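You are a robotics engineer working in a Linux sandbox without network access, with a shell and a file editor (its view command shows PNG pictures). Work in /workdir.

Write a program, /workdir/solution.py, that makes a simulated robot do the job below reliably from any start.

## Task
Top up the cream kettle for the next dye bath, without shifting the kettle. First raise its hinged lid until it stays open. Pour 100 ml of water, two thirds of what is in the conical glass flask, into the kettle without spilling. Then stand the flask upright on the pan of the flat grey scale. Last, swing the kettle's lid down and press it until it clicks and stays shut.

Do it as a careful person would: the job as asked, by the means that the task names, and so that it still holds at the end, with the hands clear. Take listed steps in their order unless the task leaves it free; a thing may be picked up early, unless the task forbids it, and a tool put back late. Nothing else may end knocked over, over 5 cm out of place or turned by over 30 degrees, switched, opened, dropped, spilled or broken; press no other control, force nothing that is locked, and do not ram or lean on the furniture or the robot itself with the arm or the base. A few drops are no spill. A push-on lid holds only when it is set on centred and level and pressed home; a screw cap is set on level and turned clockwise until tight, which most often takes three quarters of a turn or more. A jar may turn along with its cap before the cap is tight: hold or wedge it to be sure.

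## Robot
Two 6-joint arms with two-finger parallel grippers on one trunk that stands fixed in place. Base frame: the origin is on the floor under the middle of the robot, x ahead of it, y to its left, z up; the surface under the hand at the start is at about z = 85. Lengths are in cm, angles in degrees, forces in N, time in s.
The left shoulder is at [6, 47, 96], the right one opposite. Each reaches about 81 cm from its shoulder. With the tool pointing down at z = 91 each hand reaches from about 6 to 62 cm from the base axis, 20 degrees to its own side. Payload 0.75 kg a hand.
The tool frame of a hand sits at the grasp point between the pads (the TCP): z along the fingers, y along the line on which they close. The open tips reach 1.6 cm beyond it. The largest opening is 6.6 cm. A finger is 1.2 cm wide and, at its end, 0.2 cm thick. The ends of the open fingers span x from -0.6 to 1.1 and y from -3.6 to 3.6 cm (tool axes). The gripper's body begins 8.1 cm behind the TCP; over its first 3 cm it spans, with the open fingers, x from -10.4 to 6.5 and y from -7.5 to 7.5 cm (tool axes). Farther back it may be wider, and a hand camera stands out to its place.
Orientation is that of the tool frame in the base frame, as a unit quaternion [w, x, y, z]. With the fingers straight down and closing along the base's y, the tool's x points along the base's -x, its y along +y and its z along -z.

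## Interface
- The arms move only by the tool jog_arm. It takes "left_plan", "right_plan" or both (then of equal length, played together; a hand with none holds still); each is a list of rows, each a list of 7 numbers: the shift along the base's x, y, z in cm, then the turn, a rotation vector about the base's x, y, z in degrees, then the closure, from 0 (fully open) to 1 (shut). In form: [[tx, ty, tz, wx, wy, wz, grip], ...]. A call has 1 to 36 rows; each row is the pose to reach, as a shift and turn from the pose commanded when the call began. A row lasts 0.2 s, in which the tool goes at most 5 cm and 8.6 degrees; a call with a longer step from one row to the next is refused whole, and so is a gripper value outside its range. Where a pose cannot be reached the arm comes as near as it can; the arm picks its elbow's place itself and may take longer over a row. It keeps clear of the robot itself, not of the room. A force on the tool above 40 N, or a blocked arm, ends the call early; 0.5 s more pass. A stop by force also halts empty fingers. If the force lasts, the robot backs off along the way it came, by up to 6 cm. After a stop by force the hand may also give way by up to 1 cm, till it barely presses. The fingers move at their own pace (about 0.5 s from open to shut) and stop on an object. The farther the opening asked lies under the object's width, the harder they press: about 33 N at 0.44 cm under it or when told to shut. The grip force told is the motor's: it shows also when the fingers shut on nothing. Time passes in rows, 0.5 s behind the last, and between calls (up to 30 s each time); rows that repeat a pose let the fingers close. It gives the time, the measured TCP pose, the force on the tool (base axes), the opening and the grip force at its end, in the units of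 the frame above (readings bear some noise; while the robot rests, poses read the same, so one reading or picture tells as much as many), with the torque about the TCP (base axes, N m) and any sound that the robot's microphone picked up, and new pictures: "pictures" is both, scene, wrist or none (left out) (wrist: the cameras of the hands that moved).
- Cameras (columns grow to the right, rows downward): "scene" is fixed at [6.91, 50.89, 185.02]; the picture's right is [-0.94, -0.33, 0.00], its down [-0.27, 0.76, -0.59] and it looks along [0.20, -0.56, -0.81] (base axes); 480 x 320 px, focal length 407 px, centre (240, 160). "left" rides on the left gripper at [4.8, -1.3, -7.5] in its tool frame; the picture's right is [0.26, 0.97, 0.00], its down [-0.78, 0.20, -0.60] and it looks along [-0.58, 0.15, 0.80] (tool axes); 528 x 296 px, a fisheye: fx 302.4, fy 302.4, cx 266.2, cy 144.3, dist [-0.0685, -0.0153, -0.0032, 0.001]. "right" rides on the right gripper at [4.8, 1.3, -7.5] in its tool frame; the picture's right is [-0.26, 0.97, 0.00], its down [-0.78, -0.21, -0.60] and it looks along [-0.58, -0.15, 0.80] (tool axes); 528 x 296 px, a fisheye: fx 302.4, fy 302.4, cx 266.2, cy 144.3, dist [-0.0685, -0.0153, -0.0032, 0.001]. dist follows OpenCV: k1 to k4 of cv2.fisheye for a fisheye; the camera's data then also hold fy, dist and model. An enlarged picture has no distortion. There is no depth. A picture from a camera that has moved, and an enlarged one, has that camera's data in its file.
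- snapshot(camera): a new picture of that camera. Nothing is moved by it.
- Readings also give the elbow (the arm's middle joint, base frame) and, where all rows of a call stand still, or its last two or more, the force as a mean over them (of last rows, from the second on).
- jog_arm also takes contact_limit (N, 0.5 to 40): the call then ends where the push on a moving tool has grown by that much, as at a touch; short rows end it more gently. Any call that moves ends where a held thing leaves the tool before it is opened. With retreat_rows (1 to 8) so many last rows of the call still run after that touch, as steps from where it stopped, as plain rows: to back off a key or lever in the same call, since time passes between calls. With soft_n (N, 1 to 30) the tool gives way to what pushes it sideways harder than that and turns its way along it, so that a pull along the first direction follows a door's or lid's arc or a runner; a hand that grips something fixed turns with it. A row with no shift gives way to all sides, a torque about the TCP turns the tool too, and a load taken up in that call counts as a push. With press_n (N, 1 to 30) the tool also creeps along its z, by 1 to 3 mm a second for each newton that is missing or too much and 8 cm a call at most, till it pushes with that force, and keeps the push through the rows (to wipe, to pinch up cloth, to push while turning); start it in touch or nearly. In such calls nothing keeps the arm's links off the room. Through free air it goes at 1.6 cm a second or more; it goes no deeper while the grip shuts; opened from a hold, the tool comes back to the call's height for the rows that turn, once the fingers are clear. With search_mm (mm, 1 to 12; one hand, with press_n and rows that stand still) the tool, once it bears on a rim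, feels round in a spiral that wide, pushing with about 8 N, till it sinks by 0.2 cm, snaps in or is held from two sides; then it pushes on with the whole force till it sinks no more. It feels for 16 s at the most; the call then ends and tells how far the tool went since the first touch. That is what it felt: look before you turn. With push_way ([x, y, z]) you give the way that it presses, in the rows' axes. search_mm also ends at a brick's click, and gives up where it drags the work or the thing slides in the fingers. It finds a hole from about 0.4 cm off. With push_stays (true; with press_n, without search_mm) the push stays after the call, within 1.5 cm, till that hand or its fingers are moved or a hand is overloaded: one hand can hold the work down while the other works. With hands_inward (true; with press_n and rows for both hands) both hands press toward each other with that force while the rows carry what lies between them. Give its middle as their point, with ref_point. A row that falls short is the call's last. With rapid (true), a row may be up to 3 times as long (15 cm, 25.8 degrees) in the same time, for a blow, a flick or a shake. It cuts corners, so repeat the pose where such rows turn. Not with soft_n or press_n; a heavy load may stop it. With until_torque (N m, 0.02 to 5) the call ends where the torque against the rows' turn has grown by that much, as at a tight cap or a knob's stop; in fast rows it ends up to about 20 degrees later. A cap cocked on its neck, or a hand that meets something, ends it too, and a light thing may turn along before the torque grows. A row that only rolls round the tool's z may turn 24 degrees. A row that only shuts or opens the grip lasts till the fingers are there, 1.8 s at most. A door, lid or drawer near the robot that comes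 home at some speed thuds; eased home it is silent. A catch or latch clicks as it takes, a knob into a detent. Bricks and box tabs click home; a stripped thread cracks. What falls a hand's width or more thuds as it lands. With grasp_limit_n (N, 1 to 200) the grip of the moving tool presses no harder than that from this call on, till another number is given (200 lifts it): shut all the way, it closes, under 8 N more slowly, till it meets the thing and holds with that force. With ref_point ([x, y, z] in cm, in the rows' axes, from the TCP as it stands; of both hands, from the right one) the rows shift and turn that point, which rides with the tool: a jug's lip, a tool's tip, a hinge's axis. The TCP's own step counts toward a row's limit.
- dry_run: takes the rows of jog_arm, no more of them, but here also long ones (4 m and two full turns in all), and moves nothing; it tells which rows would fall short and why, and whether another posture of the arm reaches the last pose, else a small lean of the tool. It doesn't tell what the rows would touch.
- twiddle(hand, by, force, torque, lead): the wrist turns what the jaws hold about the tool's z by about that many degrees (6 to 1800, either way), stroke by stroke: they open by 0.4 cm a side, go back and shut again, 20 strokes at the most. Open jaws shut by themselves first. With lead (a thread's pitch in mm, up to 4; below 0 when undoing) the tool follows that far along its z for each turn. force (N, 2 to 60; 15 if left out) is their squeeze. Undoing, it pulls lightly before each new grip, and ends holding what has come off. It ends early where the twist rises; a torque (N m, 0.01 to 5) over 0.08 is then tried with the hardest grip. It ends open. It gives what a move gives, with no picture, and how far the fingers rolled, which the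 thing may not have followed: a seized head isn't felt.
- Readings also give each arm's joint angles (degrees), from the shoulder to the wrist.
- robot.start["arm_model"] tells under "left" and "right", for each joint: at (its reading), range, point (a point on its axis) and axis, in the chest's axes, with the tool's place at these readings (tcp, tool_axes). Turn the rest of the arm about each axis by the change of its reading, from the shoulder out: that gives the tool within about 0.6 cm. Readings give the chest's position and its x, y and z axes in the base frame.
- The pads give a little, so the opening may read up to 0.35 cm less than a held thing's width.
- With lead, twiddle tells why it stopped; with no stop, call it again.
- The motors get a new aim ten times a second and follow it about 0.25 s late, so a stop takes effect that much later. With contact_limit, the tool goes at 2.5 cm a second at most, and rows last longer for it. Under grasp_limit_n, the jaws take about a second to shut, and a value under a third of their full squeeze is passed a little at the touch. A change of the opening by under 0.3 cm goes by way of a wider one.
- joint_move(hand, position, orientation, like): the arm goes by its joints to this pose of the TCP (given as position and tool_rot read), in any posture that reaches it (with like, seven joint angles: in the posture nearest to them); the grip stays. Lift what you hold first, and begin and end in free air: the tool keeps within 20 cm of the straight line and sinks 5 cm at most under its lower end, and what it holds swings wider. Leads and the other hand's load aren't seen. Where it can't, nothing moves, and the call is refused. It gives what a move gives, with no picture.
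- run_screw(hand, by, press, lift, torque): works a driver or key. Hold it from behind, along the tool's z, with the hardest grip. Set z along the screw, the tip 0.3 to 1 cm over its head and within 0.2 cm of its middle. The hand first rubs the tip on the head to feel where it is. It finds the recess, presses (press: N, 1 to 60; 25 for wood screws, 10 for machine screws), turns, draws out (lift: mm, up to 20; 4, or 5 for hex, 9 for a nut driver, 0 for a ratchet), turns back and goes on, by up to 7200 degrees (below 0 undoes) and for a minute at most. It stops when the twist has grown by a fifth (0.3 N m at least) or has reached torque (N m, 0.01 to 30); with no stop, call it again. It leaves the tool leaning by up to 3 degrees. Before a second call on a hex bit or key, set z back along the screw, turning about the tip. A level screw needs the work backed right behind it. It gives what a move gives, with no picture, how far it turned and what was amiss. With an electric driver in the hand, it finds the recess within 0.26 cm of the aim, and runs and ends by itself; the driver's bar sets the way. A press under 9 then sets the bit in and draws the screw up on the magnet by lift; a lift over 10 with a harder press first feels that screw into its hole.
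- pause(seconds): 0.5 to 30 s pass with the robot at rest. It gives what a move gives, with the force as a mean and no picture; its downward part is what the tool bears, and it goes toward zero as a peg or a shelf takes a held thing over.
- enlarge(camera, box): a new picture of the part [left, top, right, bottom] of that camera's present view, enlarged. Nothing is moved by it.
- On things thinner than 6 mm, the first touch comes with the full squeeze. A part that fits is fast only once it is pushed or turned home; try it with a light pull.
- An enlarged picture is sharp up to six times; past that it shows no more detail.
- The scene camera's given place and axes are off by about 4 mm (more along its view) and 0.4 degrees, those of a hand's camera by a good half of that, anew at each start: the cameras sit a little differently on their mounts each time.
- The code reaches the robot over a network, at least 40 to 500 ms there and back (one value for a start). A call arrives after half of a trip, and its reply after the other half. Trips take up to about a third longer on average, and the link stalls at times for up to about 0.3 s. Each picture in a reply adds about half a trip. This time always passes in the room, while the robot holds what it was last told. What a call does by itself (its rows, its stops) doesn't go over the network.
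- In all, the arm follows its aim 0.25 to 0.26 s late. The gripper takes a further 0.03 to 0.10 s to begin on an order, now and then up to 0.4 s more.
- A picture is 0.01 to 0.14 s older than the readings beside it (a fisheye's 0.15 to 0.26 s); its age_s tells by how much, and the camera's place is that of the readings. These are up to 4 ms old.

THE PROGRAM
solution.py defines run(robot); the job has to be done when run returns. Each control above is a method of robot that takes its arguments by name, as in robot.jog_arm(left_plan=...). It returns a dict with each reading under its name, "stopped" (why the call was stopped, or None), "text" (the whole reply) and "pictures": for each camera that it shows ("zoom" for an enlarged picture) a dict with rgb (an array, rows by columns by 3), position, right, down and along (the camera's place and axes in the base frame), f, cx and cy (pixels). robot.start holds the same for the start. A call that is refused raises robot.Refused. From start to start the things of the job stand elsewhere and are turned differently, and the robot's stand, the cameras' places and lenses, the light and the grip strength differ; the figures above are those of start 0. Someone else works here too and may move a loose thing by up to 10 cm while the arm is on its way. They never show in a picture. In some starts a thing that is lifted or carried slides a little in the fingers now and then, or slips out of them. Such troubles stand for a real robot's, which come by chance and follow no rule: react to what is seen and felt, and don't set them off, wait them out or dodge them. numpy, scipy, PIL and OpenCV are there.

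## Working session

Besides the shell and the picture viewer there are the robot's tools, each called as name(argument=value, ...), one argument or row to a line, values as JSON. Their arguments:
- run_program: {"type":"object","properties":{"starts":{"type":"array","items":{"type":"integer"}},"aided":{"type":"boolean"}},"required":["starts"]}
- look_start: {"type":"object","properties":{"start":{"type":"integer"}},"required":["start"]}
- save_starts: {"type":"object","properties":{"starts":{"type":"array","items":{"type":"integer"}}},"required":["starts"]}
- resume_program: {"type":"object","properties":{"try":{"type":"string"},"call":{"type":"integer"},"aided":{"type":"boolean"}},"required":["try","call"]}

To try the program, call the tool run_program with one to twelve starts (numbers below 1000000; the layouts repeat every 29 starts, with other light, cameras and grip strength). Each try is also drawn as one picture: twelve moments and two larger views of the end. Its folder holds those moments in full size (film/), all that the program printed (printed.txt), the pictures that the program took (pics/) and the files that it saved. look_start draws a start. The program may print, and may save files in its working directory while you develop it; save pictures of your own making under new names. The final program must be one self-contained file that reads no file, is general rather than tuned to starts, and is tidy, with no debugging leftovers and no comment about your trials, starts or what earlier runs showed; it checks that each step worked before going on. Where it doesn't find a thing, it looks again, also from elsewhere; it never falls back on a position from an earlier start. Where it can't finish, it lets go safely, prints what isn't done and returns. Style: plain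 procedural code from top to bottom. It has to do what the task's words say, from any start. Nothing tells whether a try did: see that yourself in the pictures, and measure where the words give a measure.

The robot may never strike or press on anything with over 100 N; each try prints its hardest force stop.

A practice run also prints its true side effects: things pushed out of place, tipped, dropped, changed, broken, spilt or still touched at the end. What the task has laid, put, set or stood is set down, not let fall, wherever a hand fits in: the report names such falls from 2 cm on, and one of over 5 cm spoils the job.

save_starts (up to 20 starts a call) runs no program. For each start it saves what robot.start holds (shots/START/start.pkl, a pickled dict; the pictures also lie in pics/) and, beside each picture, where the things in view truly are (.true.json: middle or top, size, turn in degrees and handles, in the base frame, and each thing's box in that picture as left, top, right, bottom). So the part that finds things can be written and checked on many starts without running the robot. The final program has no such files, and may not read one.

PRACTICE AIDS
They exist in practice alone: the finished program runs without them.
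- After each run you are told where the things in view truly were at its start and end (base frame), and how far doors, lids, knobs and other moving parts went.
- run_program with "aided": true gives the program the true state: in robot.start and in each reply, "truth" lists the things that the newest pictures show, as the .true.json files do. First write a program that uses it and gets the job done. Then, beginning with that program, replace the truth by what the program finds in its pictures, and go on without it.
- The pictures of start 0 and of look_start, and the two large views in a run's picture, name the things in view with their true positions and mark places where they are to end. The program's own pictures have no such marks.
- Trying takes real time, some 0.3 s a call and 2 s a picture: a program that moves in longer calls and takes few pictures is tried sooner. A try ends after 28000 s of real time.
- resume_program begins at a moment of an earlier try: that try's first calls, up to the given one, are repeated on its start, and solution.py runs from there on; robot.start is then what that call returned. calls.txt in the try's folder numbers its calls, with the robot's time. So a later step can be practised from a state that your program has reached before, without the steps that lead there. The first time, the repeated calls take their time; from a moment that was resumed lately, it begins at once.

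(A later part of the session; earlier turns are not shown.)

View /workdir/pics/m0.png

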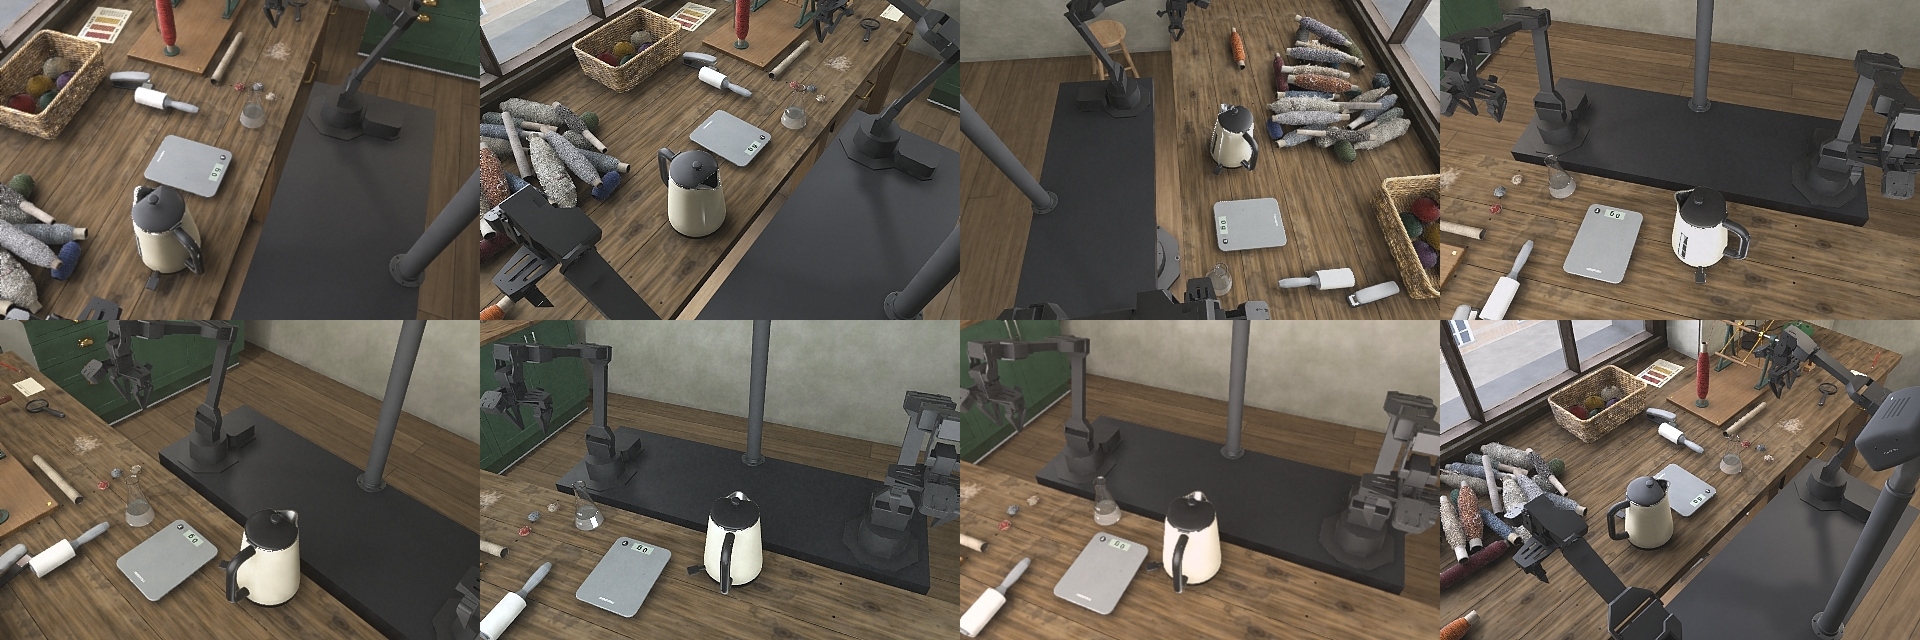

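```bash
cd /workdir; cat > solution.py <<'E'
import numpy as np
def proj(p,X):
    d=np.array(X)-p['position']
    return p['cx']+p['f']*d@p['right']/(d@p['along']), p['cy']+p['f']*d@p['down']/(d@p['along'])
def run(robot):
    p=robot.start['pictures']['scene']
    T={t['name']:t for t in robot.start['truth']} if isinstance(robot.start['truth'],list) else robot.start['truth']
    print(robot.start['truth'])
    for n,key,w in [('kettle','centre',18),('kettle lid','centre',10),('conical flask','centre',11),('yarn scale pan','top',14)]:
        X=T[n][key]
        u,v=proj(p,X)
        r=w*p['f']/((np.array(X)-p['position'])@p['along'])
        o=robot.enlarge(camera='scene',box=[int(u-r),int(v-r),int(u+r),int(v+r)])
        print(o['text'],{a:(b.shape if a=='rgb' else b) for a,b in o['pictures']['zoom'].items()})
E
```

```text
(no output)
```

run_program(
  starts=[3,9],
  aided=true,
)

```text
start 3: the program ran to its end; ended at 2 s after 4 calls; force stops 0; side effects: none; picture: runs/004_start3/film.png
truly, at the start (base frame, cm): kettle lid middle [38.0, 11.5, 104.9], turned to -0.0 degrees (shut 0.0, open 82.0); conical flask middle [28.9, -35.0, 92.2], turned 40.0 degrees; kettle middle [38.9, 14.2, 94.8], turned 72.0 degrees; yarn scale pan top [45.8, -15.0, 86.8], turned -90.0 degrees; wad of wool waste middle [29.5, -50.5, 85.7], turned 10.0 degrees; wad of wool waste middle [35.0, -53.5, 85.7], turned -40.0 degrees; wad of wool waste middle [41.0, -51.5, 85.7], turned -90.0 degrees; empty paper tube middle [50.0, -64.0, 86.4], turned 90.0 degrees; yarn scale tare button middle [35.4, -20.5, 86.9], slid to -0.0 (shut 0.0, open 0.2); lint roller middle [60.2, -34.9, 87.6], turned 0.0 degrees; threaded madder yarn cop middle [70.0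, -59.0, 101.8], turned -90.0 degrees; rust yarn cop middle [53.5, 72.5, 87.6], turned 83.0 degrees
truly, at the end (base frame, cm): kettle lid middle [38.0, 11.5, 104.9], turned to -0.0 degrees (shut 0.0, open 82.0); conical flask middle [28.9, -35.0, 92.2], turned 40.0 degrees; kettle middle [38.9, 14.2, 94.8], turned 72.0 degrees; yarn scale pan top [45.8, -15.0, 86.8], turned -90.0 degrees; wad of wool waste middle [29.5, -50.5, 85.7], turned 10.0 degrees; wad of wool waste middle [35.0, -53.5, 85.7], turned -40.0 degrees; wad of wool waste middle [41.0, -51.5, 85.7], turned -90.0 degrees; empty paper tube middle [50.0, -64.0, 86.4], turned 90.0 degrees; yarn scale tare button middle [35.4, -20.5, 86.9], slid to -0.0 (shut 0.0, open 0.2); lint roller middle [60.2, -34.9, 87.6], turned 0.0 degrees; threaded madder yarn cop middle [70.0, -59.0, 101.8], turned -90.0 degrees; rust yarn cop middle [53.5, 72.5, 87.6], turned 83.0 degrees
truly, parts that move: kettle lid turns from 0 (shut) to 82 (open) degrees: -0 at the start, -0 to -0 on the way, -0 at the end; yarn scale tare button slides from 0 (shut) to 2 (open) mm: -0 at the start, -0 to -0 on the way, -0 at the end
, {'name': 'yarn scale pan', 'top': [45.8, -15.0, 86.8], 'size': [14.6, 14.0], 'yaw': -90.0}, {'name': 'wad of wool waste', 'centre': [29.5, -50.5, 85.7], 'size': [3.2, 3.2, 1.4], 'yaw': 10.0, 'tilt': 0, 'foot_top_z': [85.0, 86.4]}, {'name': 'wad of wool waste', 'centre': [35.0, -53.5, 85.7], 'size': [3.2, 3.2, 1.4], 'yaw': -40.0, 'tilt': 0, 'foot_top_z': [85.0, 86.4]}, {'name': 'wad of wool waste', 'centre': [41.0, -51.5, 85.7], 'size': [3.2, 3.2, 1.4], 'yaw': -90.0, 'tilt': 0, 'foot_top_z': [85.0, 86.4]}, {'name': 'empty paper tube', 'centre': [50.0, -64.0, 86.4], 'size': [3.0, 3.0, 28.0], 'yaw':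 90.0, 'tilt': 90, 'foot_top_z': [84.8, 88.0]}, {'name': 'yarn scale tare button', 'centre': [35.4, -20.5, 86.9], 'handles': [[35.4, -20.5, 87.1]], 'moves': 'slides', 'axis': [0.0, 0.0, -1.0], 'now': -0.0, 'shut_open': [0.0, 0.2]}, {'name': 'lint roller', 'centre': [60.2, -34.9, 87.6], 'size': [22.0, 2.9, 2.9], 'yaw': 0.0, 'tilt': 9, 'foot_top_z': [85.9, 89.2], 'handles': [[54.5, -34.9, 87.6]]}, {'name': 'threaded madder yarn cop', 'centre': [70.0, -59.0, 101.8], 'size': [5.1, 5.1, 28.0], 'yaw': -90.0, 'tilt': 0, 'foot_top_z': [87.8, 115.8]}, {'name': 'rust yarn cop', 'centre': [53.5, 72.5, 87.6], 'size': [5.1, 5.1, 28.0], 'yaw': 83.0, 'tilt': 90, 'foot_top_z': [85.0, 90.1]}]
2.37 times; it has an f, cx and cy of its own {'position': array([ 85.66,  16.05, 183.  ]), 'right': array([-0.2207,  0.9753,  0.    ]), 'down': array([ 0.7638,  0.1728, -0.6219]), 'along': array([-0.6066, -0.1372, -0.7831]), 'f': 868.9, 'cx': 165.3, 'cy': -7.1, 'age_s': 0.097, 'rgb': (320, 480, 3)}
3.95 times; it has an f, cx and cy of its own {'position': array([ 85.66,  16.05, 183.  ]), 'right': array([-0.2207,  0.9753,  0.    ]), 'down': array([ 0.7638,  0.1728, -0.6219]), 'along': array([-0.6066, -0.1372, -0.7831]), 'f': 1448.1, 'cx': 143.2, 'cy': -19.8, 'age_s': 0.034, 'rgb': (320, 480, 3)}
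4.51 times; it has an f, cx and cy of its own {'position': array([ 85.66,  16.05, 183.  ]), 'right': array([-0.2207,  0.9753,  0.    ]), 'down': array([ 0.7638,  0.1728, -0.6219]), 'along': array([-0.6066, -0.1372, -0.7831]), 'f': 1652.1, 'cx': 789.9, 'cy': 99.2, 'age_s': 0.054, 'rgb': (320, 480, 3)}
3.23 times; it has an f, cx and cy of its own {'position': array([ 85.66,  16.05, 183.  ]), 'right': array([-0.2207,  0.9753,  0.    ]), 'down': array([ 0.7638,  0.1728, -0.6219]), 'along': array([-0.6066, -0.1372, -0.7831]), 'f': 1184.8, 'cx': 487.3, 'cy': -113.1, 'age_s': 0.074, 'rgb': (320, 480, 3)}

start 9: the program crashed; ended at 0 s after 1 calls; force stops 0; side effects: none; picture: runs/004_start9/film.png
truly, at the start (base frame, cm): kettle lid middle [44.6, 10.2, 104.9], turned to -0.0 degrees (shut 0.0, open 82.0); conical flask middle [35.7, -34.7, 92.2], turned 112.0 degrees; kettle middle [47.4, 10.4, 94.8], turned 6.0 degrees; yarn scale pan top [50.8, -15.0, 86.8], turned -90.0 degrees; wad of wool waste middle [34.5, -50.5, 85.7], turned 10.0 degrees; wad of wool waste middle [40.0, -53.5, 85.7], turned -40.0 degrees; wad of wool waste middle [46.0, -51.5, 85.7], turned -90.0 degrees; yarn scale tare button middle [40.4, -20.5, 86.9], slid to -0.0 (shut 0.0, open 0.2); empty paper tube middle [55.0, -64.0, 86.4], turned 90.0 degrees; lint roller middle [65.2, -34.9, 87.6], turned 0.0 degrees
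truly, at the end (base frame, cm): kettle lid middle [44.6, 10.2, 104.9], turned to -0.0 degrees (shut 0.0, open 82.0); conical flask middle [35.7, -34.7, 92.2], turned 112.0 degrees; kettle middle [47.4, 10.4, 94.8], turned 6.0 degrees; yarn scale pan top [50.8, -15.0, 86.8], turned -90.0 degrees; wad of wool waste middle [34.5, -50.5, 85.7], turned 10.0 degrees; wad of wool waste middle [40.0, -53.5, 85.7], turned -40.0 degrees; wad of wool waste middle [46.0, -51.5, 85.7], turned -90.0 degrees; yarn scale tare button middle [40.4, -20.5, 86.9], slid to -0.0 (shut 0.0, open 0.2); empty paper tube middle [55.0, -64.0, 86.4], turned 90.0 degrees; lint roller middle [65.2, -34.9, 87.6], turned 0.0 degrees
truly, parts that move: kettle lid turns from 0 (shut) to 82 (open) degrees: -0 at the start, -0 to -0 on the way, -0 at the end; yarn scale tare button slides from 0 (shut) to 2 (open) mm: -0 at the start, -0 to -0 on the way, -0 at the end
[{'name': 'kettle lid', 'centre': [44.6, 10.2, 104.9], 'handles': [[43.0, 10.0, 107.2]], 'moves': 'turns', 'axis': [-0.1, 1.0, 0.0], 'pivot': [50.4, 10.7, 104.9], 'now': -0.0, 'shut_open': [0.0, 82.0]}, {'name': 'conical flask', 'centre': [35.7, -34.7, 92.2], 'size': [8.4, 8.4, 14.5], 'yaw': 112.0, 'tilt': 0, 'foot_top_z': [85.0, 99.5]}, {'name': 'kettle', 'centre': [47.4, 10.4, 94.8], 'size': [21.9, 15.6, 19.6], 'yaw': 6.0, 'tilt': 0, 'foot_top_z': [85.0, 104.6], 'handles': [[56.7, 11.3, 96.3]]}, {'name': 'yarn scale pan', 'top': [50.8, -15.0, 86.8], 'size': [14.6, 14.0], 'yaw': -90.0}, {'name': 'wad of wool waste', 'centre': [34.5, -50.5, 85.7], 'size': [3.2, 3.2, 1.4], 'yaw': 10.0, 'tilt': 0, 'foot_top_z': [85.0, 86.4]}, {'name': 'wad of wool waste', 'centre': [40.0, -53.5, 85.7], 'size': [3.2, 3.2, 1.4], 'yaw': -40.0, 'tilt': 0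, 'foot_top_z': [85.0, 86.4]}, {'name': 'wad of wool waste', 'centre': [46.0, -51.5, 85.7], 'size': [3.2, 3.2, 1.4], 'yaw': -90.0, 'tilt': 0, 'foot_top_z': [85.0, 86.4]}, {'name': 'yarn scale tare button', 'centre': [40.4, -20.5, 86.9], 'handles': [[40.4, -20.5, 87.1]], 'moves': 'slides', 'axis': [0.0, 0.0, -1.0], 'now': -0.0, 'shut_open': [0.0, 0.2]}, {'name': 'empty paper tube', 'centre': [55.0, -64.0, 86.4], 'size': [3.0, 3.0, 28.0], 'yaw': 90.0, 'tilt': 90, 'foot_top_z': [84.8, 88.0]}, {'name': 'lint roller', 'centre': [65.2, -34.9, 87.6], 'size': [22.0, 2.9, 2.9], 'yaw': 0.0, 'tilt': 9, 'foot_top_z': [85.9, 89.2], 'handles': [[59.5, -34.9, 87.6]]}]
Traceback (most recent call last):
  File "solution.py", line 13, in run
    o=robot.enlarge(camera='scene',box=[int(u-r),int(v-r),int(u+r),int(v+r)])
Refused: 365 is not a number from 0 to 320
```

```bash
cd /workdir; ls -R runs/004_start3; cat runs/004_start3/calls.txt; python3 -c "
from PIL import Image
import glob
fs=sorted(glob.glob('runs/004_start3/pics/*zoom*.png'))
im=Image.new('RGB',(1920,1280))
for i,f in enumerate(fs): im.paste(Image.open(f).resize((960,640),Image.LANCZOS),((i%2)*960,(i//2)*640))
im.save('pics/a.png')
"
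```

```text
runs/004_start3:
calls.txt
film
film.png
pics
printed.txt
solution.py

runs/004_start3/film:
00_0s.png
01_0s.png
02_0s.png
03_0s.png
04_0s.png
05_0s.png
06_2s.png
07_2s.png
08_2s.png
09_2s.png
10_2s.png
11_2s.png

runs/004_start3/pics:
000_left.json
000_left.png
000_right.json
000_right.png
000_scene.json
000_scene.png
001_zoom.json
001_zoom.png
002_zoom.json
002_zoom.png
003_zoom.json
003_zoom.png
004_zoom.json
004_zoom.png
1 0.2 s enlarge
2 0.7 s enlarge
3 1.1 s enlarge
4 1.5 s enlarge
```

View /workdir/pics/a.png

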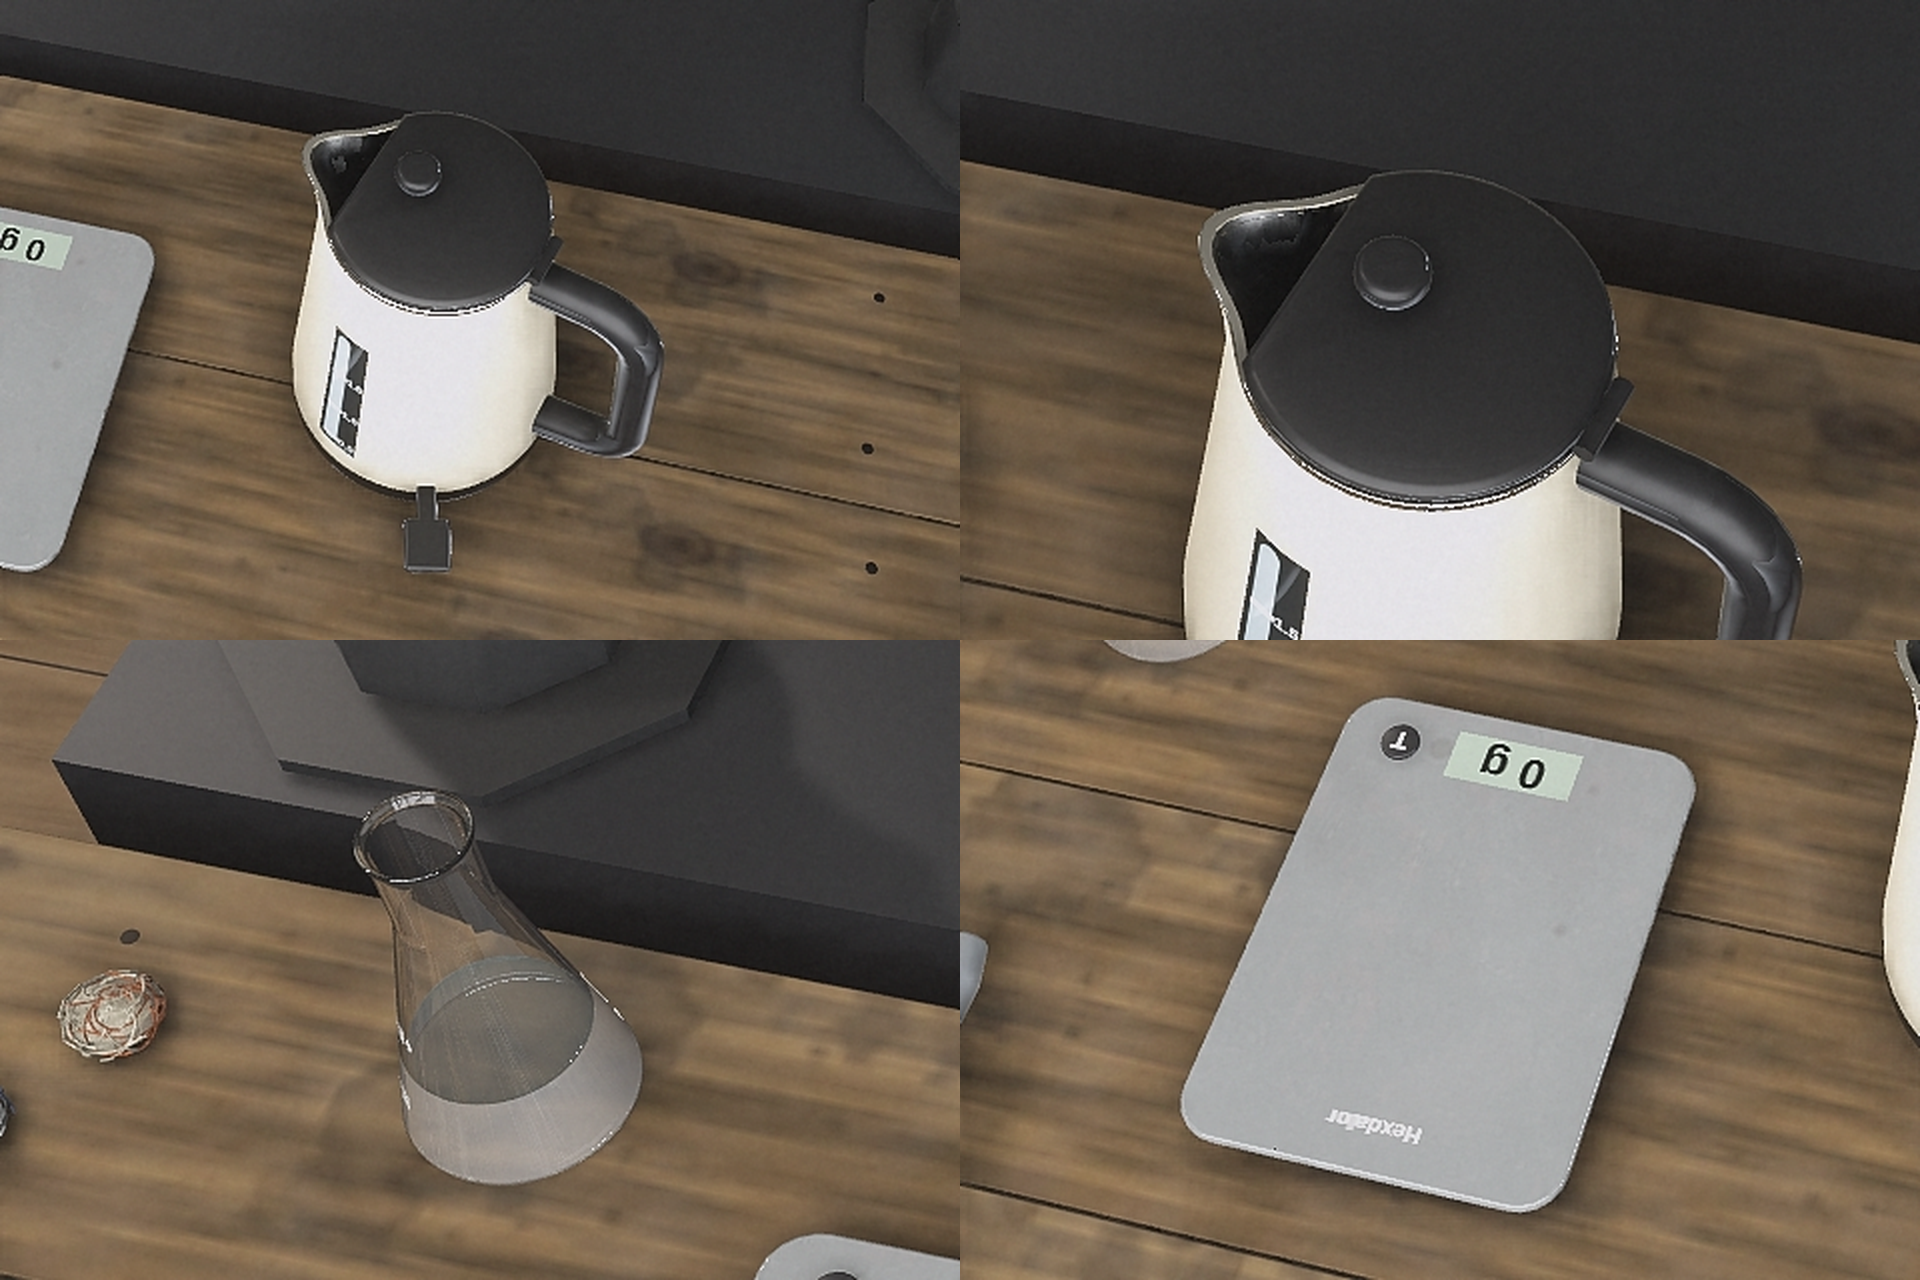

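View /workdir/runs/004_start3/film.png

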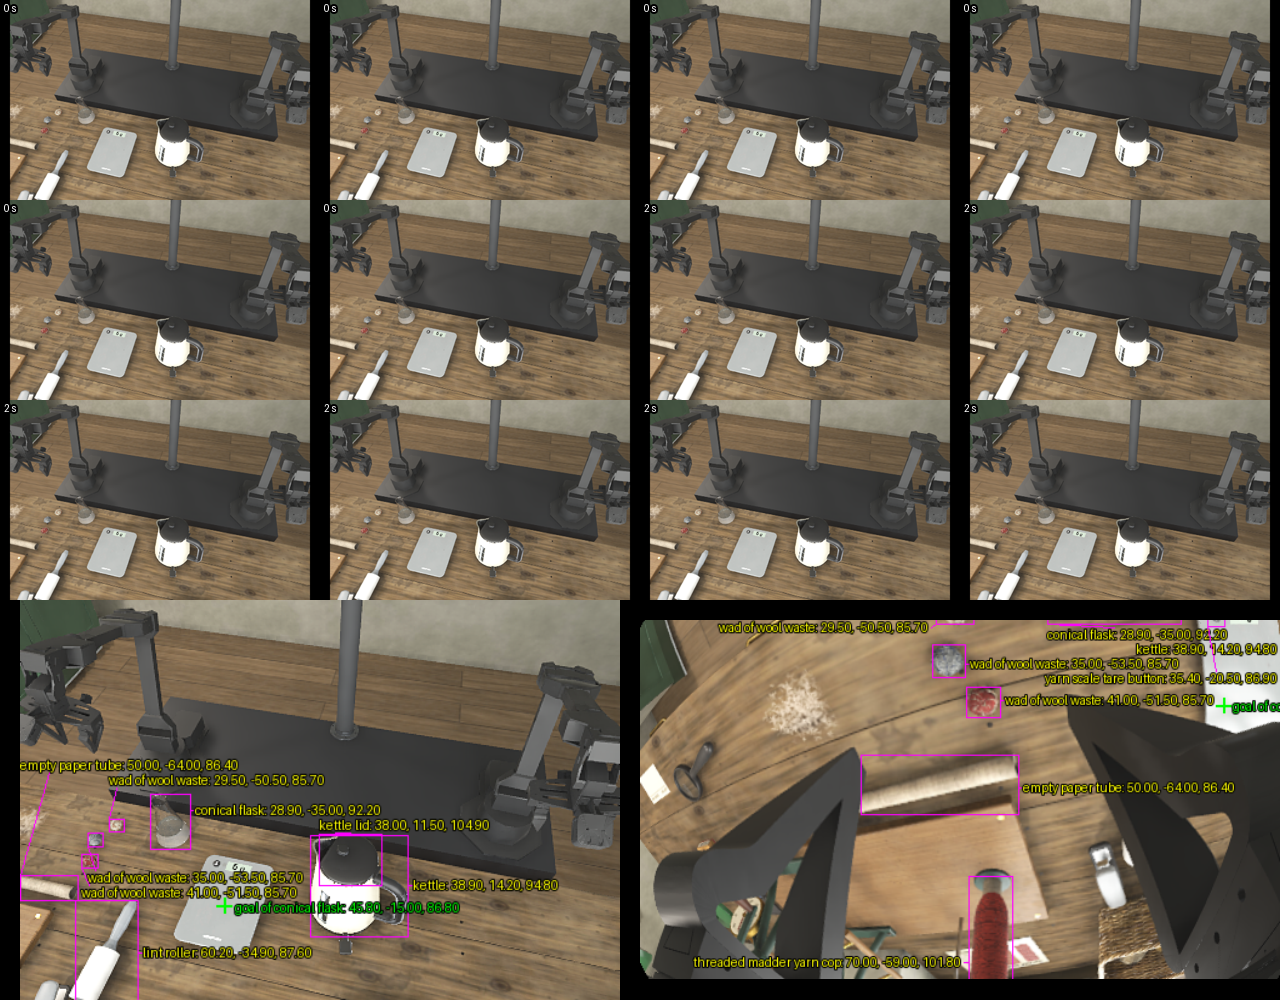

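```bash
mkdir -p /workdir/dev; cd /workdir; cat > dev/lib.py <<'E'
import numpy as np, cv2, pickle
from scipy.spatial.transform import Rotation as Rot
UP=np.array([0,0,1.])
def rot(v): return Rot.from_rotvec(np.radians(v)).as_matrix()
def rotvec(R): return np.degrees(Rot.from_matrix(R).as_rotvec())
def unit(v): return np.asarray(v,float)/np.linalg.norm(v)
def head(a): return np.array([np.cos(np.radians(a)),np.sin(np.radians(a)),0.])
def frame(z,x):
    z=unit(z); x=unit(x-z*(np.dot(x,z))); return np.column_stack([x,np.cross(z,x),z])
def pose_of(o,h):
    q=o[h+'_tool_rot']; return np.array(o[h+'_position'],float),Rot.from_quat([q[1],q[2],q[3],q[0]]).as_matrix()
SH={'left':np.array([6,47,96.]),'right':np.array([6,-47,96.])}
L1,L2,L3=30.59,30.0,19.97
def Ry(a): return rot([0,a,0])
def Rz(a): return rot([0,0,a])
def Rx(a): return rot([a,0,0])
# own angles: waist, upper arm pitch (0 = upright), bend, forearm roll, wrist pitch, wrist roll
T0=np.array([[0,0,1.],[0,1,0],[-1,0,0]])
def fk(h,q):
    R=Rz(q[0])@Ry(q[1]-90); e=SH[h]+R[:,0]*L1
    R=R@Ry(q[2]); w=e+R[:,0]*L2
    R=R@Rx(q[3])@Ry(q[4])@Rx(q[5])
    return w+R[:,0]*L3,R@T0,e,w
def ik(h,p,R):
    w=p-R[:,2]*L3-SH[h]; d=np.linalg.norm(w)
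    if d>L1+L2-0.3 or d<8: return []
    a=np.degrees(np.arctan2(w[1],w[0])); el=np.degrees(np.arcsin(w[2]/d))
    bend=180-np.degrees(np.arccos((L1*L1+L2*L2-d*d)/(2*L1*L2)))
    up=90-el-np.degrees(np.arccos((L1*L1+d*d-L2*L2)/(2*L1*d)))
    M=(Rz(a)@Ry(up-90+bend)).T@R@T0.T
    out=[]
    for s in (1,-1):
        q4=s*np.degrees(np.arccos(np.clip(M[0,0],-1,1)))
        q3=np.degrees(np.arctan2(s*M[1,0],-s*M[2,0])); q5=np.degrees(np.arctan2(s*M[0,1],s*M[0,2]))
        out.append(np.array([a,up,bend,q3,q4,q5]))
    return out
def to_read(h,q):
    s=-1 if h=='left' else 1
    return [s*q[0],q[1]-11.3,0,q[2]+11.2,s*q[3],q[4],s*q[5]]
def from_read(h,j):
    s=-1 if h=='left' else 1
    return np.array([s*j[0],j[1]+11.3,j[3]-11.2,s*j[4],j[5],s*j[6]])
LO=np.array([-175,-92.7,5,-175,-105,-175]);HI=np.array([175,81.3,166.8,175,126,175])
def margin(q): return min((q-LO).min(),(HI-q).min())
def project(p,X):
    d=np.asarray(X,float)-p['position']
    x,y,z=d@p['right'],d@p['down'],d@p['along']
    if p.get('model')=='fisheye':
        r=np.hypot(x,y)+1e-9; t=np.arctan2(r,z); k=p['dist']
        s=t*(1+k[0]*t**2+k[1]*t**4+k[2]*t**6+k[3]*t**8)/r
    else: s=1/z
    return np.stack([p['cx']+p['f']*x*s,p['cy']+p['f']*y*s],-1)
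class Bot:
    def __init__(s,robot):
        s.r=robot; s.o=robot.start; s.grip={'left':0.,'right':0.}; s.n=0
        for h in s.grip:
            if s.o[h+'_grip_force']>3: s.grip[h]=1.
    def pose(s,h): return pose_of(s.o,h)
    def q(s,h): return from_read(h,s.o[h+'_joint angles'])
    def upd(s,o):
        s.o={**s.o,**o}; s.last=o; return o
    def show(s,h,tag=''):
        p,R=s.pose(h)
        print(f"[{s.o['t']:.1f}] {tag} {h} p{np.round(p,2)} z{np.round(R[:,2],3)} q{np.round(s.q(h))} F{s.o[h+'_contact_force']} T{s.o[h+'_torque']} w{s.o[h+'_gripper_width']} g{s.o[h+'_grip_force']} stop={s.o['stopped']}", [l for l in s.o['text'].split('\n') if not l.startswith(('left_','right_','chest','t:'))])
    def path(s,h,poses,grip=None,step=3.,turn=7.,**kw):
        p0,R0=s.pose(h); rows=[]; a,A=p0,R0
        if grip is not None: s.grip[h]=grip
        for b,B in poses:
            w=rotvec(B@A.T); n=max(1,int(np.ceil(max(np.linalg.norm(b-a)/step,np.linalg.norm(w)/turn))))
            for i in range(1,n+1): rows.append((a+(b-a)*i/n,rot(w*i/n)@A))
            a,A=b,B
        for k in range(0,len(rows),36):
            ch=rows[k:k+36]
            o=s.upd(s.r.jog_arm(**{h+'_plan':[[*map(float,p-p0),*map(float,rotvec(R@R0.T)),s.grip[h]] for p,R in ch]},**kw))
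            p0,R0=ch[-1]
            if o['stopped']: break
        return o
    def go(s,h,p,R,fix=1,**kw):
        o=s.path(h,[(np.array(p,float),R)],**kw)
        for i in range(fix):
            if o['stopped']: break
            o=s.path(h,[(np.array(p,float),R)],**kw)
        return o
    def jgo(s,h,p,R,q=None):
        Q=Rot.from_matrix(R).as_quat(); kw={}
        if q is not None: kw['like']=[float(v) for v in to_read(h,q)]
        return s.upd(s.r.joint_move(hand=h,position=[float(v) for v in p],orientation=[float(Q[3]),*map(float,Q[:3])],**kw))
    def setgrip(s,h,g,**kw):
        s.grip[h]=g
        return s.upd(s.r.jog_arm(**{h+'_plan':[[0,0,0,0,0,0,g]]},**kw))
    def keep(s,o,key,tag):
        p=o['pictures'][key]; s.n+=1
        if 'truth' in o: s.truth={t['name']:t for t in o['truth']}
        pickle.dump(dict(pic=p,truth=o.get('truth'),o={k:v for k,v in s.o.items() if k not in('pictures','truth')}),open(f'k{s.n:03d}_{tag}.pkl','wb'))
        return p
    def snap(s,c,tag=''): return s.keep(s.r.snapshot(camera=c),c,c+tag)
    def zoom(s,pic,c,X,w,tag=''):
        u,v=project(pic,X); H,W=pic['rgb'].shape[:2]
        r=w*pic['f']/np.linalg.norm(np.array(X)-pic['position']); r=min(r,H/2-1); rx=min(r*W/H,W/2-1)
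        u=np.clip(u,rx,W-rx); v=np.clip(v,r,H-r)
        return s.keep(s.r.enlarge(camera=c,box=[int(u-rx),int(v-r),int(u+rx),int(v+r)]),'zoom',c+'z'+tag)
E
cat > dev/mont.py <<'E'
import sys,glob,pickle,numpy as np
from PIL import Image,ImageDraw
def mont(fs,cols=3,w=640,out='/workdir/pics/a.png'):
    ims=[]
    for f in fs:
        if isinstance(f,str):
            im=Image.fromarray(pickle.load(open(f,'rb'))['pic']['rgb']) if f.endswith('pkl') else Image.open(f).convert('RGB'); lab='/'.join(f.split('/')[-3:])[-40:]
        else: im=Image.fromarray(f[0]); lab=f[1]
        im=im.resize((w,int(w*im.size[1]/im.size[0])),Image.LANCZOS); ImageDraw.Draw(im).text((3,3),lab,fill=(255,255,0)); ims.append(im)
    h=max(i.size[1] for i in ims); M=Image.new('RGB',(w*cols,h*((len(ims)+cols-1)//cols)))
    for i,im in enumerate(ims): M.paste(im,((i%cols)*w,(i//cols)*h))
    M.save(out)
if __name__=='__main__':
    mont(sys.argv[3:],int(sys.argv[1]),int(sys.argv[2]))
E
cat > dev/e1.py <<'E'
def run(robot):
    b=Bot(robot); T={t['name']:t for t in robot.start['truth']}
    sc=robot.start['pictures']['scene']
    L=T['kettle lid']; knob=np.array(L['handles'][0]); piv=np.array(L['pivot']); c=np.array(L['centre']); u=unit(piv-c)
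    for h in SH:
        p,R,e,w=fk(h,b.q(h)); print(p,R.round(3),e,b.pose(h)[0])
    R=frame(-UP,u)
    if R[0,0]>0: R=frame(-UP,-u)
    b.go('left',[30,47,125],b.pose('left')[1],fix=0); b.show('left')
    for d in (14,9,5):
        b.go('left',knob+UP*d,R); b.show('left'); pl=b.snap('left'); b.zoom(sc,'scene',knob+UP*d,16)
    b.go('left',knob+UP*14,R)
    # right hand, level, camera on top
    F=np.array(T['conical flask']['centre'])
    R=frame(head(75)-0.3*UP,UP); p=np.array([F[0],F[1],108])-8*head(75)
    print([ (q.round(),margin(q)) for q in ik('right',p,R)])
    b.jgo('right',p,R); b.show('right'); b.snap('right'); b.snap('scene'); b.zoom(sc,'scene',p-8*R[:,2],18)
    for r in (45,90,-45):
        b.go('right',p+UP*5,R@Rz(r)); b.show('right'); b.zoom(sc,'scene',p+UP*5-8*R[:,2],18)
E
cat dev/lib.py dev/e1.py > solution.py
```

```text
(no output)
```

run_program(
  starts=[3],
  aided=true,
)

```text
start 3: the program ran to its end; ended at 33 s after 28 calls; force stops 0; side effects: none; picture: runs/005_start3/film.png
truly, at the start (base frame, cm): kettle lid middle [38.0, 11.5, 104.9], turned to -0.0 degrees (shut 0.0, open 82.0); conical flask middle [28.9, -35.0, 92.2], turned 40.0 degrees; kettle middle [38.9, 14.2, 94.8], turned 72.0 degrees; yarn scale pan top [45.8, -15.0, 86.8], turned -90.0 degrees; wad of wool waste middle [29.5, -50.5, 85.7], turned 10.0 degrees; wad of wool waste middle [35.0, -53.5, 85.7], turned -40.0 degrees; wad of wool waste middle [41.0, -51.5, 85.7], turned -90.0 degrees; empty paper tube middle [50.0, -64.0, 86.4], turned 90.0 degrees; yarn scale tare button middle [35.4, -20.5, 86.9], slid to -0.0 (shut 0.0, open 0.2); lint roller middle [60.2, -34.9, 87.6], turned 0.0 degrees; threaded madder yarn cop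 middle [70.0, -59.0, 101.8], turned -90.0 degrees; rust yarn cop middle [53.5, 72.5, 87.6], turned 83.0 degrees
truly, at the end (base frame, cm): kettle lid middle [38.0, 11.5, 104.9], turned to -0.0 degrees (shut 0.0, open 82.0); conical flask middle [28.9, -35.0, 92.2], turned 40.0 degrees; kettle middle [38.9, 14.2, 94.8], turned 72.0 degrees; yarn scale pan top [45.8, -15.0, 86.8], turned -90.0 degrees; kettle switch middle [48.8, 13.5, 87.2], turned to -0.0 degrees (shut 0.0, open 14.0); wad of wool waste middle [29.5, -50.5, 85.7], turned 10.0 degrees; wad of wool waste middle [35.0, -53.5, 85.7], turned -40.0 degrees; wad of wool waste middle [41.0, -51.5, 85.7], turned -90.0 degrees; yarn scale tare button middle [35.4, -20.5, 86.9], slid to -0.0 (shut 0.0, open 0.2); navy yarn ball middle [60.6, 22.6, 87.3], turned -173.0 degrees; yarn scale middle [44.0, -15.0, 85.9], turned -90.0 degrees; lint roller middle [60.2, -34.9, 87.6], turned 0.0 degrees; empty paper tube middle [50.0, -64.0, 86.4], turned 90.0 degrees; denim heather yarn cop middle [70.5, 18.5, 87.5], turned -70.0 degrees; silver marl yarn cop middle [73.7, 23.2, 91.9], turned 83.0 degrees
truly, parts that move: kettle lid turns from 0 (shut) to 82 (open) degrees: -0 at the start, -0 to -0 on the way, -0 at the end; yarn scale tare button slides from 0 (shut) to 2 (open) mm: -0 at the start, -0 to -0 on the way, -0 at the end; kettle switch turns from 0 (shut) to 14 (open) degrees: -0 at the start, -0 to -0 on the way, -0 at the end; lint roller drum turns from 0 (shut) to 360 (open) degrees: -0 at the start, -0 to -0 on the way, -0 at the end
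255903] [[-1.    -0.001 -0.009]
 [-0.001  1.     0.002]
 [ 0.009  0.002 -1.   ]] [  1.74272078 -46.98513923 126.29230022] [ 30.05 -47.03 115.82]
[1.5]  left p[ 30.02  47.05 123.99] z[ 0.002  0.004 -1.   ] q[ -0.  -1.  56.   0. 125.  -0.] F[-9.9, 1.2, -15.3] T[-0.09, -0.34, -0.05] w6.61 g0.0 stop=None ['left hand out of reach, approached as far as the arm can: row 4 (row 4: joint 5 at its end (1 is at the shoulder); short by 1.0 cm and 0.0 degrees)', "left joints allow a turn about the tool's z of: [170.0, -170.0]"]
[5.2]  left p[ 34.33  25.06 121.8 ] z[ 0.006  0.011 -1.   ] q[-38.  22.  32.   1. 126. -80.] F[-5.7, 5.7, -7.8] T[0.2, 0.18, -0.03] w6.61 g0.1 stop=None ['left hand out of reach, approached as far as the arm can: row 1 (row 1: joint 5 at its end (1 is at the shoulder); short by 1.1 cm and 2.0 degrees)', "left joints allow a turn about the tool's z of: [250.0, -90.0]"]
[8.8]  left p[ 36.    16.75 118.32] z[ 0.015 -0.003 -1.   ] q[ -45.   36.   18.    1.  125. -104.] F[-15.9, 17.8, -21.7] T[-0.82, -0.79, -0.09] w6.61 g0.1 stop=None ['left hand out of reach, approached as far as the arm can: row 1 (row 1: joint 5 at its end (1 is at the shoulder); short by 1.8 cm and 3.0 degrees)', "left joints allow a turn about the tool's z of: [280.0, -70.0]"]
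[12.4]  left p[ 37.92   9.51 112.14] z[ 0.019 -0.023 -1.   ] q[ -50.   51.    4.   -0.  123. -122.] F[-6.7, 9.8, -18.9] T[-4.79, -4.0, -0.04] w6.61 g0.1 stop=None ["left joints allow a turn about the tool's z of: [290.0, -50.0]"]
[(array([-42., -11., 126.,  63., 106.,  58.]), np.float64(19.906432141696186)), (array([ -42.,  -11.,  126., -117., -106., -122.]), np.float64(-1.093567858303814))]
[17.5]  right p[ 26.87 -42.8  107.67] z[ 0.236  0.929 -0.286] q[-42. -10. 125.  62. 106.  58.] F[9.3, -9.3, 1.0] T[0.09, 0.09, 0.38] w6.61 g0.1 stop=None []
[22.1]  right p[ 26.87 -42.76 112.94] z[ 0.252  0.924 -0.288] q[-42. -15. 118.  66. 111. 114.] F[2.6, 1.6, -10.0] T[-0.31, 0.01, -0.34] w6.61 g0.1 stop=None ["right joints allow a turn about the tool's z of: [60.0, -280.0]"]
[25.9]  right p[ 26.77 -42.7  113.25] z[ 0.242  0.927 -0.287] q[-42. -15. 118.  66. 111. 159.] F[4.1, -5.6, -0.5] T[0.14, 0.04, 0.35] w6.61 g0.1 stop=None ["right joints allow a turn about the tool's z of: [10.0, -330.0]"]
[32.2]  right p[ 26.84 -42.64 113.04] z[ 0.247  0.927 -0.282] q[-42. -15. 118.  66. 111.  23.] F[0.3, 2.9, 3.7] T[-0.07, -0.11, -0.34] w6.61 g0.1 stop=None ["right joints allow a turn about the tool's z of: [150.0, -190.0]"]
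```

```bash
cd /workdir; ls runs/005_start3; head -12 runs/005_start3/printed.txt | cut -c1-300; python3 dev/mont.py 3 640 runs/005_start3/k*.pkl
```

```text
calls.txt
film
film.png
k001_left.pkl
k002_scenez.pkl
k003_left.pkl
k004_scenez.pkl
k005_left.pkl
k006_scenez.pkl
k007_right.pkl
k008_scene.pkl
k009_scenez.pkl
k010_scenez.pkl
k011_scenez.pkl
k012_scenez.pkl
pics
printed.txt
solution.py
[ 30.06922599  46.99096634 115.75058045] [[-1.    -0.001 -0.01 ]
 [-0.001  1.     0.002]
 [ 0.01   0.002 -1.   ]] [  1.79557774  47.00733811 126.29968448] [ 30.05  46.98 115.81]
[ 30.03466587 -47.0509219  115.79255903] [[-1.    -0.001 -0.009]
 [-0.001  1.     0.002]
 [ 0.009  0.002 -1.   ]] [  1.74272078 -46.98513923 126.29230022] [ 30.05 -47.03 115.82]
[1.5]  left p[ 30.02  47.05 123.99] z[ 0.002  0.004 -1.   ] q[ -0.  -1.  56.   0. 125.  -0.] F[-9.9, 1.2, -15.3] T[-0.09, -0.34, -0.05] w6.61 g0.0 stop=None ['left hand out of reach, approached as far as the arm can: row 4 (row 4: joint 5 at its end (1 is at the shoulder); short by 1.0 cm and 0.0 de
[5.2]  left p[ 34.33  25.06 121.8 ] z[ 0.006  0.011 -1.   ] q[-38.  22.  32.   1. 126. -80.] F[-5.7, 5.7, -7.8] T[0.2, 0.18, -0.03] w6.61 g0.1 stop=None ['left hand out of reach, approached as far as the arm can: row 1 (row 1: joint 5 at its end (1 is at the shoulder); short by 1.1 cm and 2.0 degree
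[8.8]  left p[ 36.    16.75 118.32] z[ 0.015 -0.003 -1.   ] q[ -45.   36.   18.    1.  125. -104.] F[-15.9, 17.8, -21.7] T[-0.82, -0.79, -0.09] w6.61 g0.1 stop=None ['left hand out of reach, approached as far as the arm can: row 1 (row 1: joint 5 at its end (1 is at the shoulder); short by 1.8 cm an
[12.4]  left p[ 37.92   9.51 112.14] z[ 0.019 -0.023 -1.   ] q[ -50.   51.    4.   -0.  123. -122.] F[-6.7, 9.8, -18.9] T[-4.79, -4.0, -0.04] w6.61 g0.1 stop=None ["left joints allow a turn about the tool's z of: [290.0, -50.0]"]
[(array([-42., -11., 126.,  63., 106.,  58.]), np.float64(19.906432141696186)), (array([ -42.,  -11.,  126., -117., -106., -122.]), np.float64(-1.093567858303814))]
[17.5]  right p[ 26.87 -42.8  107.67] z[ 0.236  0.929 -0.286] q[-42. -10. 125.  62. 106.  58.] F[9.3, -9.3, 1.0] T[0.09, 0.09, 0.38] w6.61 g0.1 stop=None []
```

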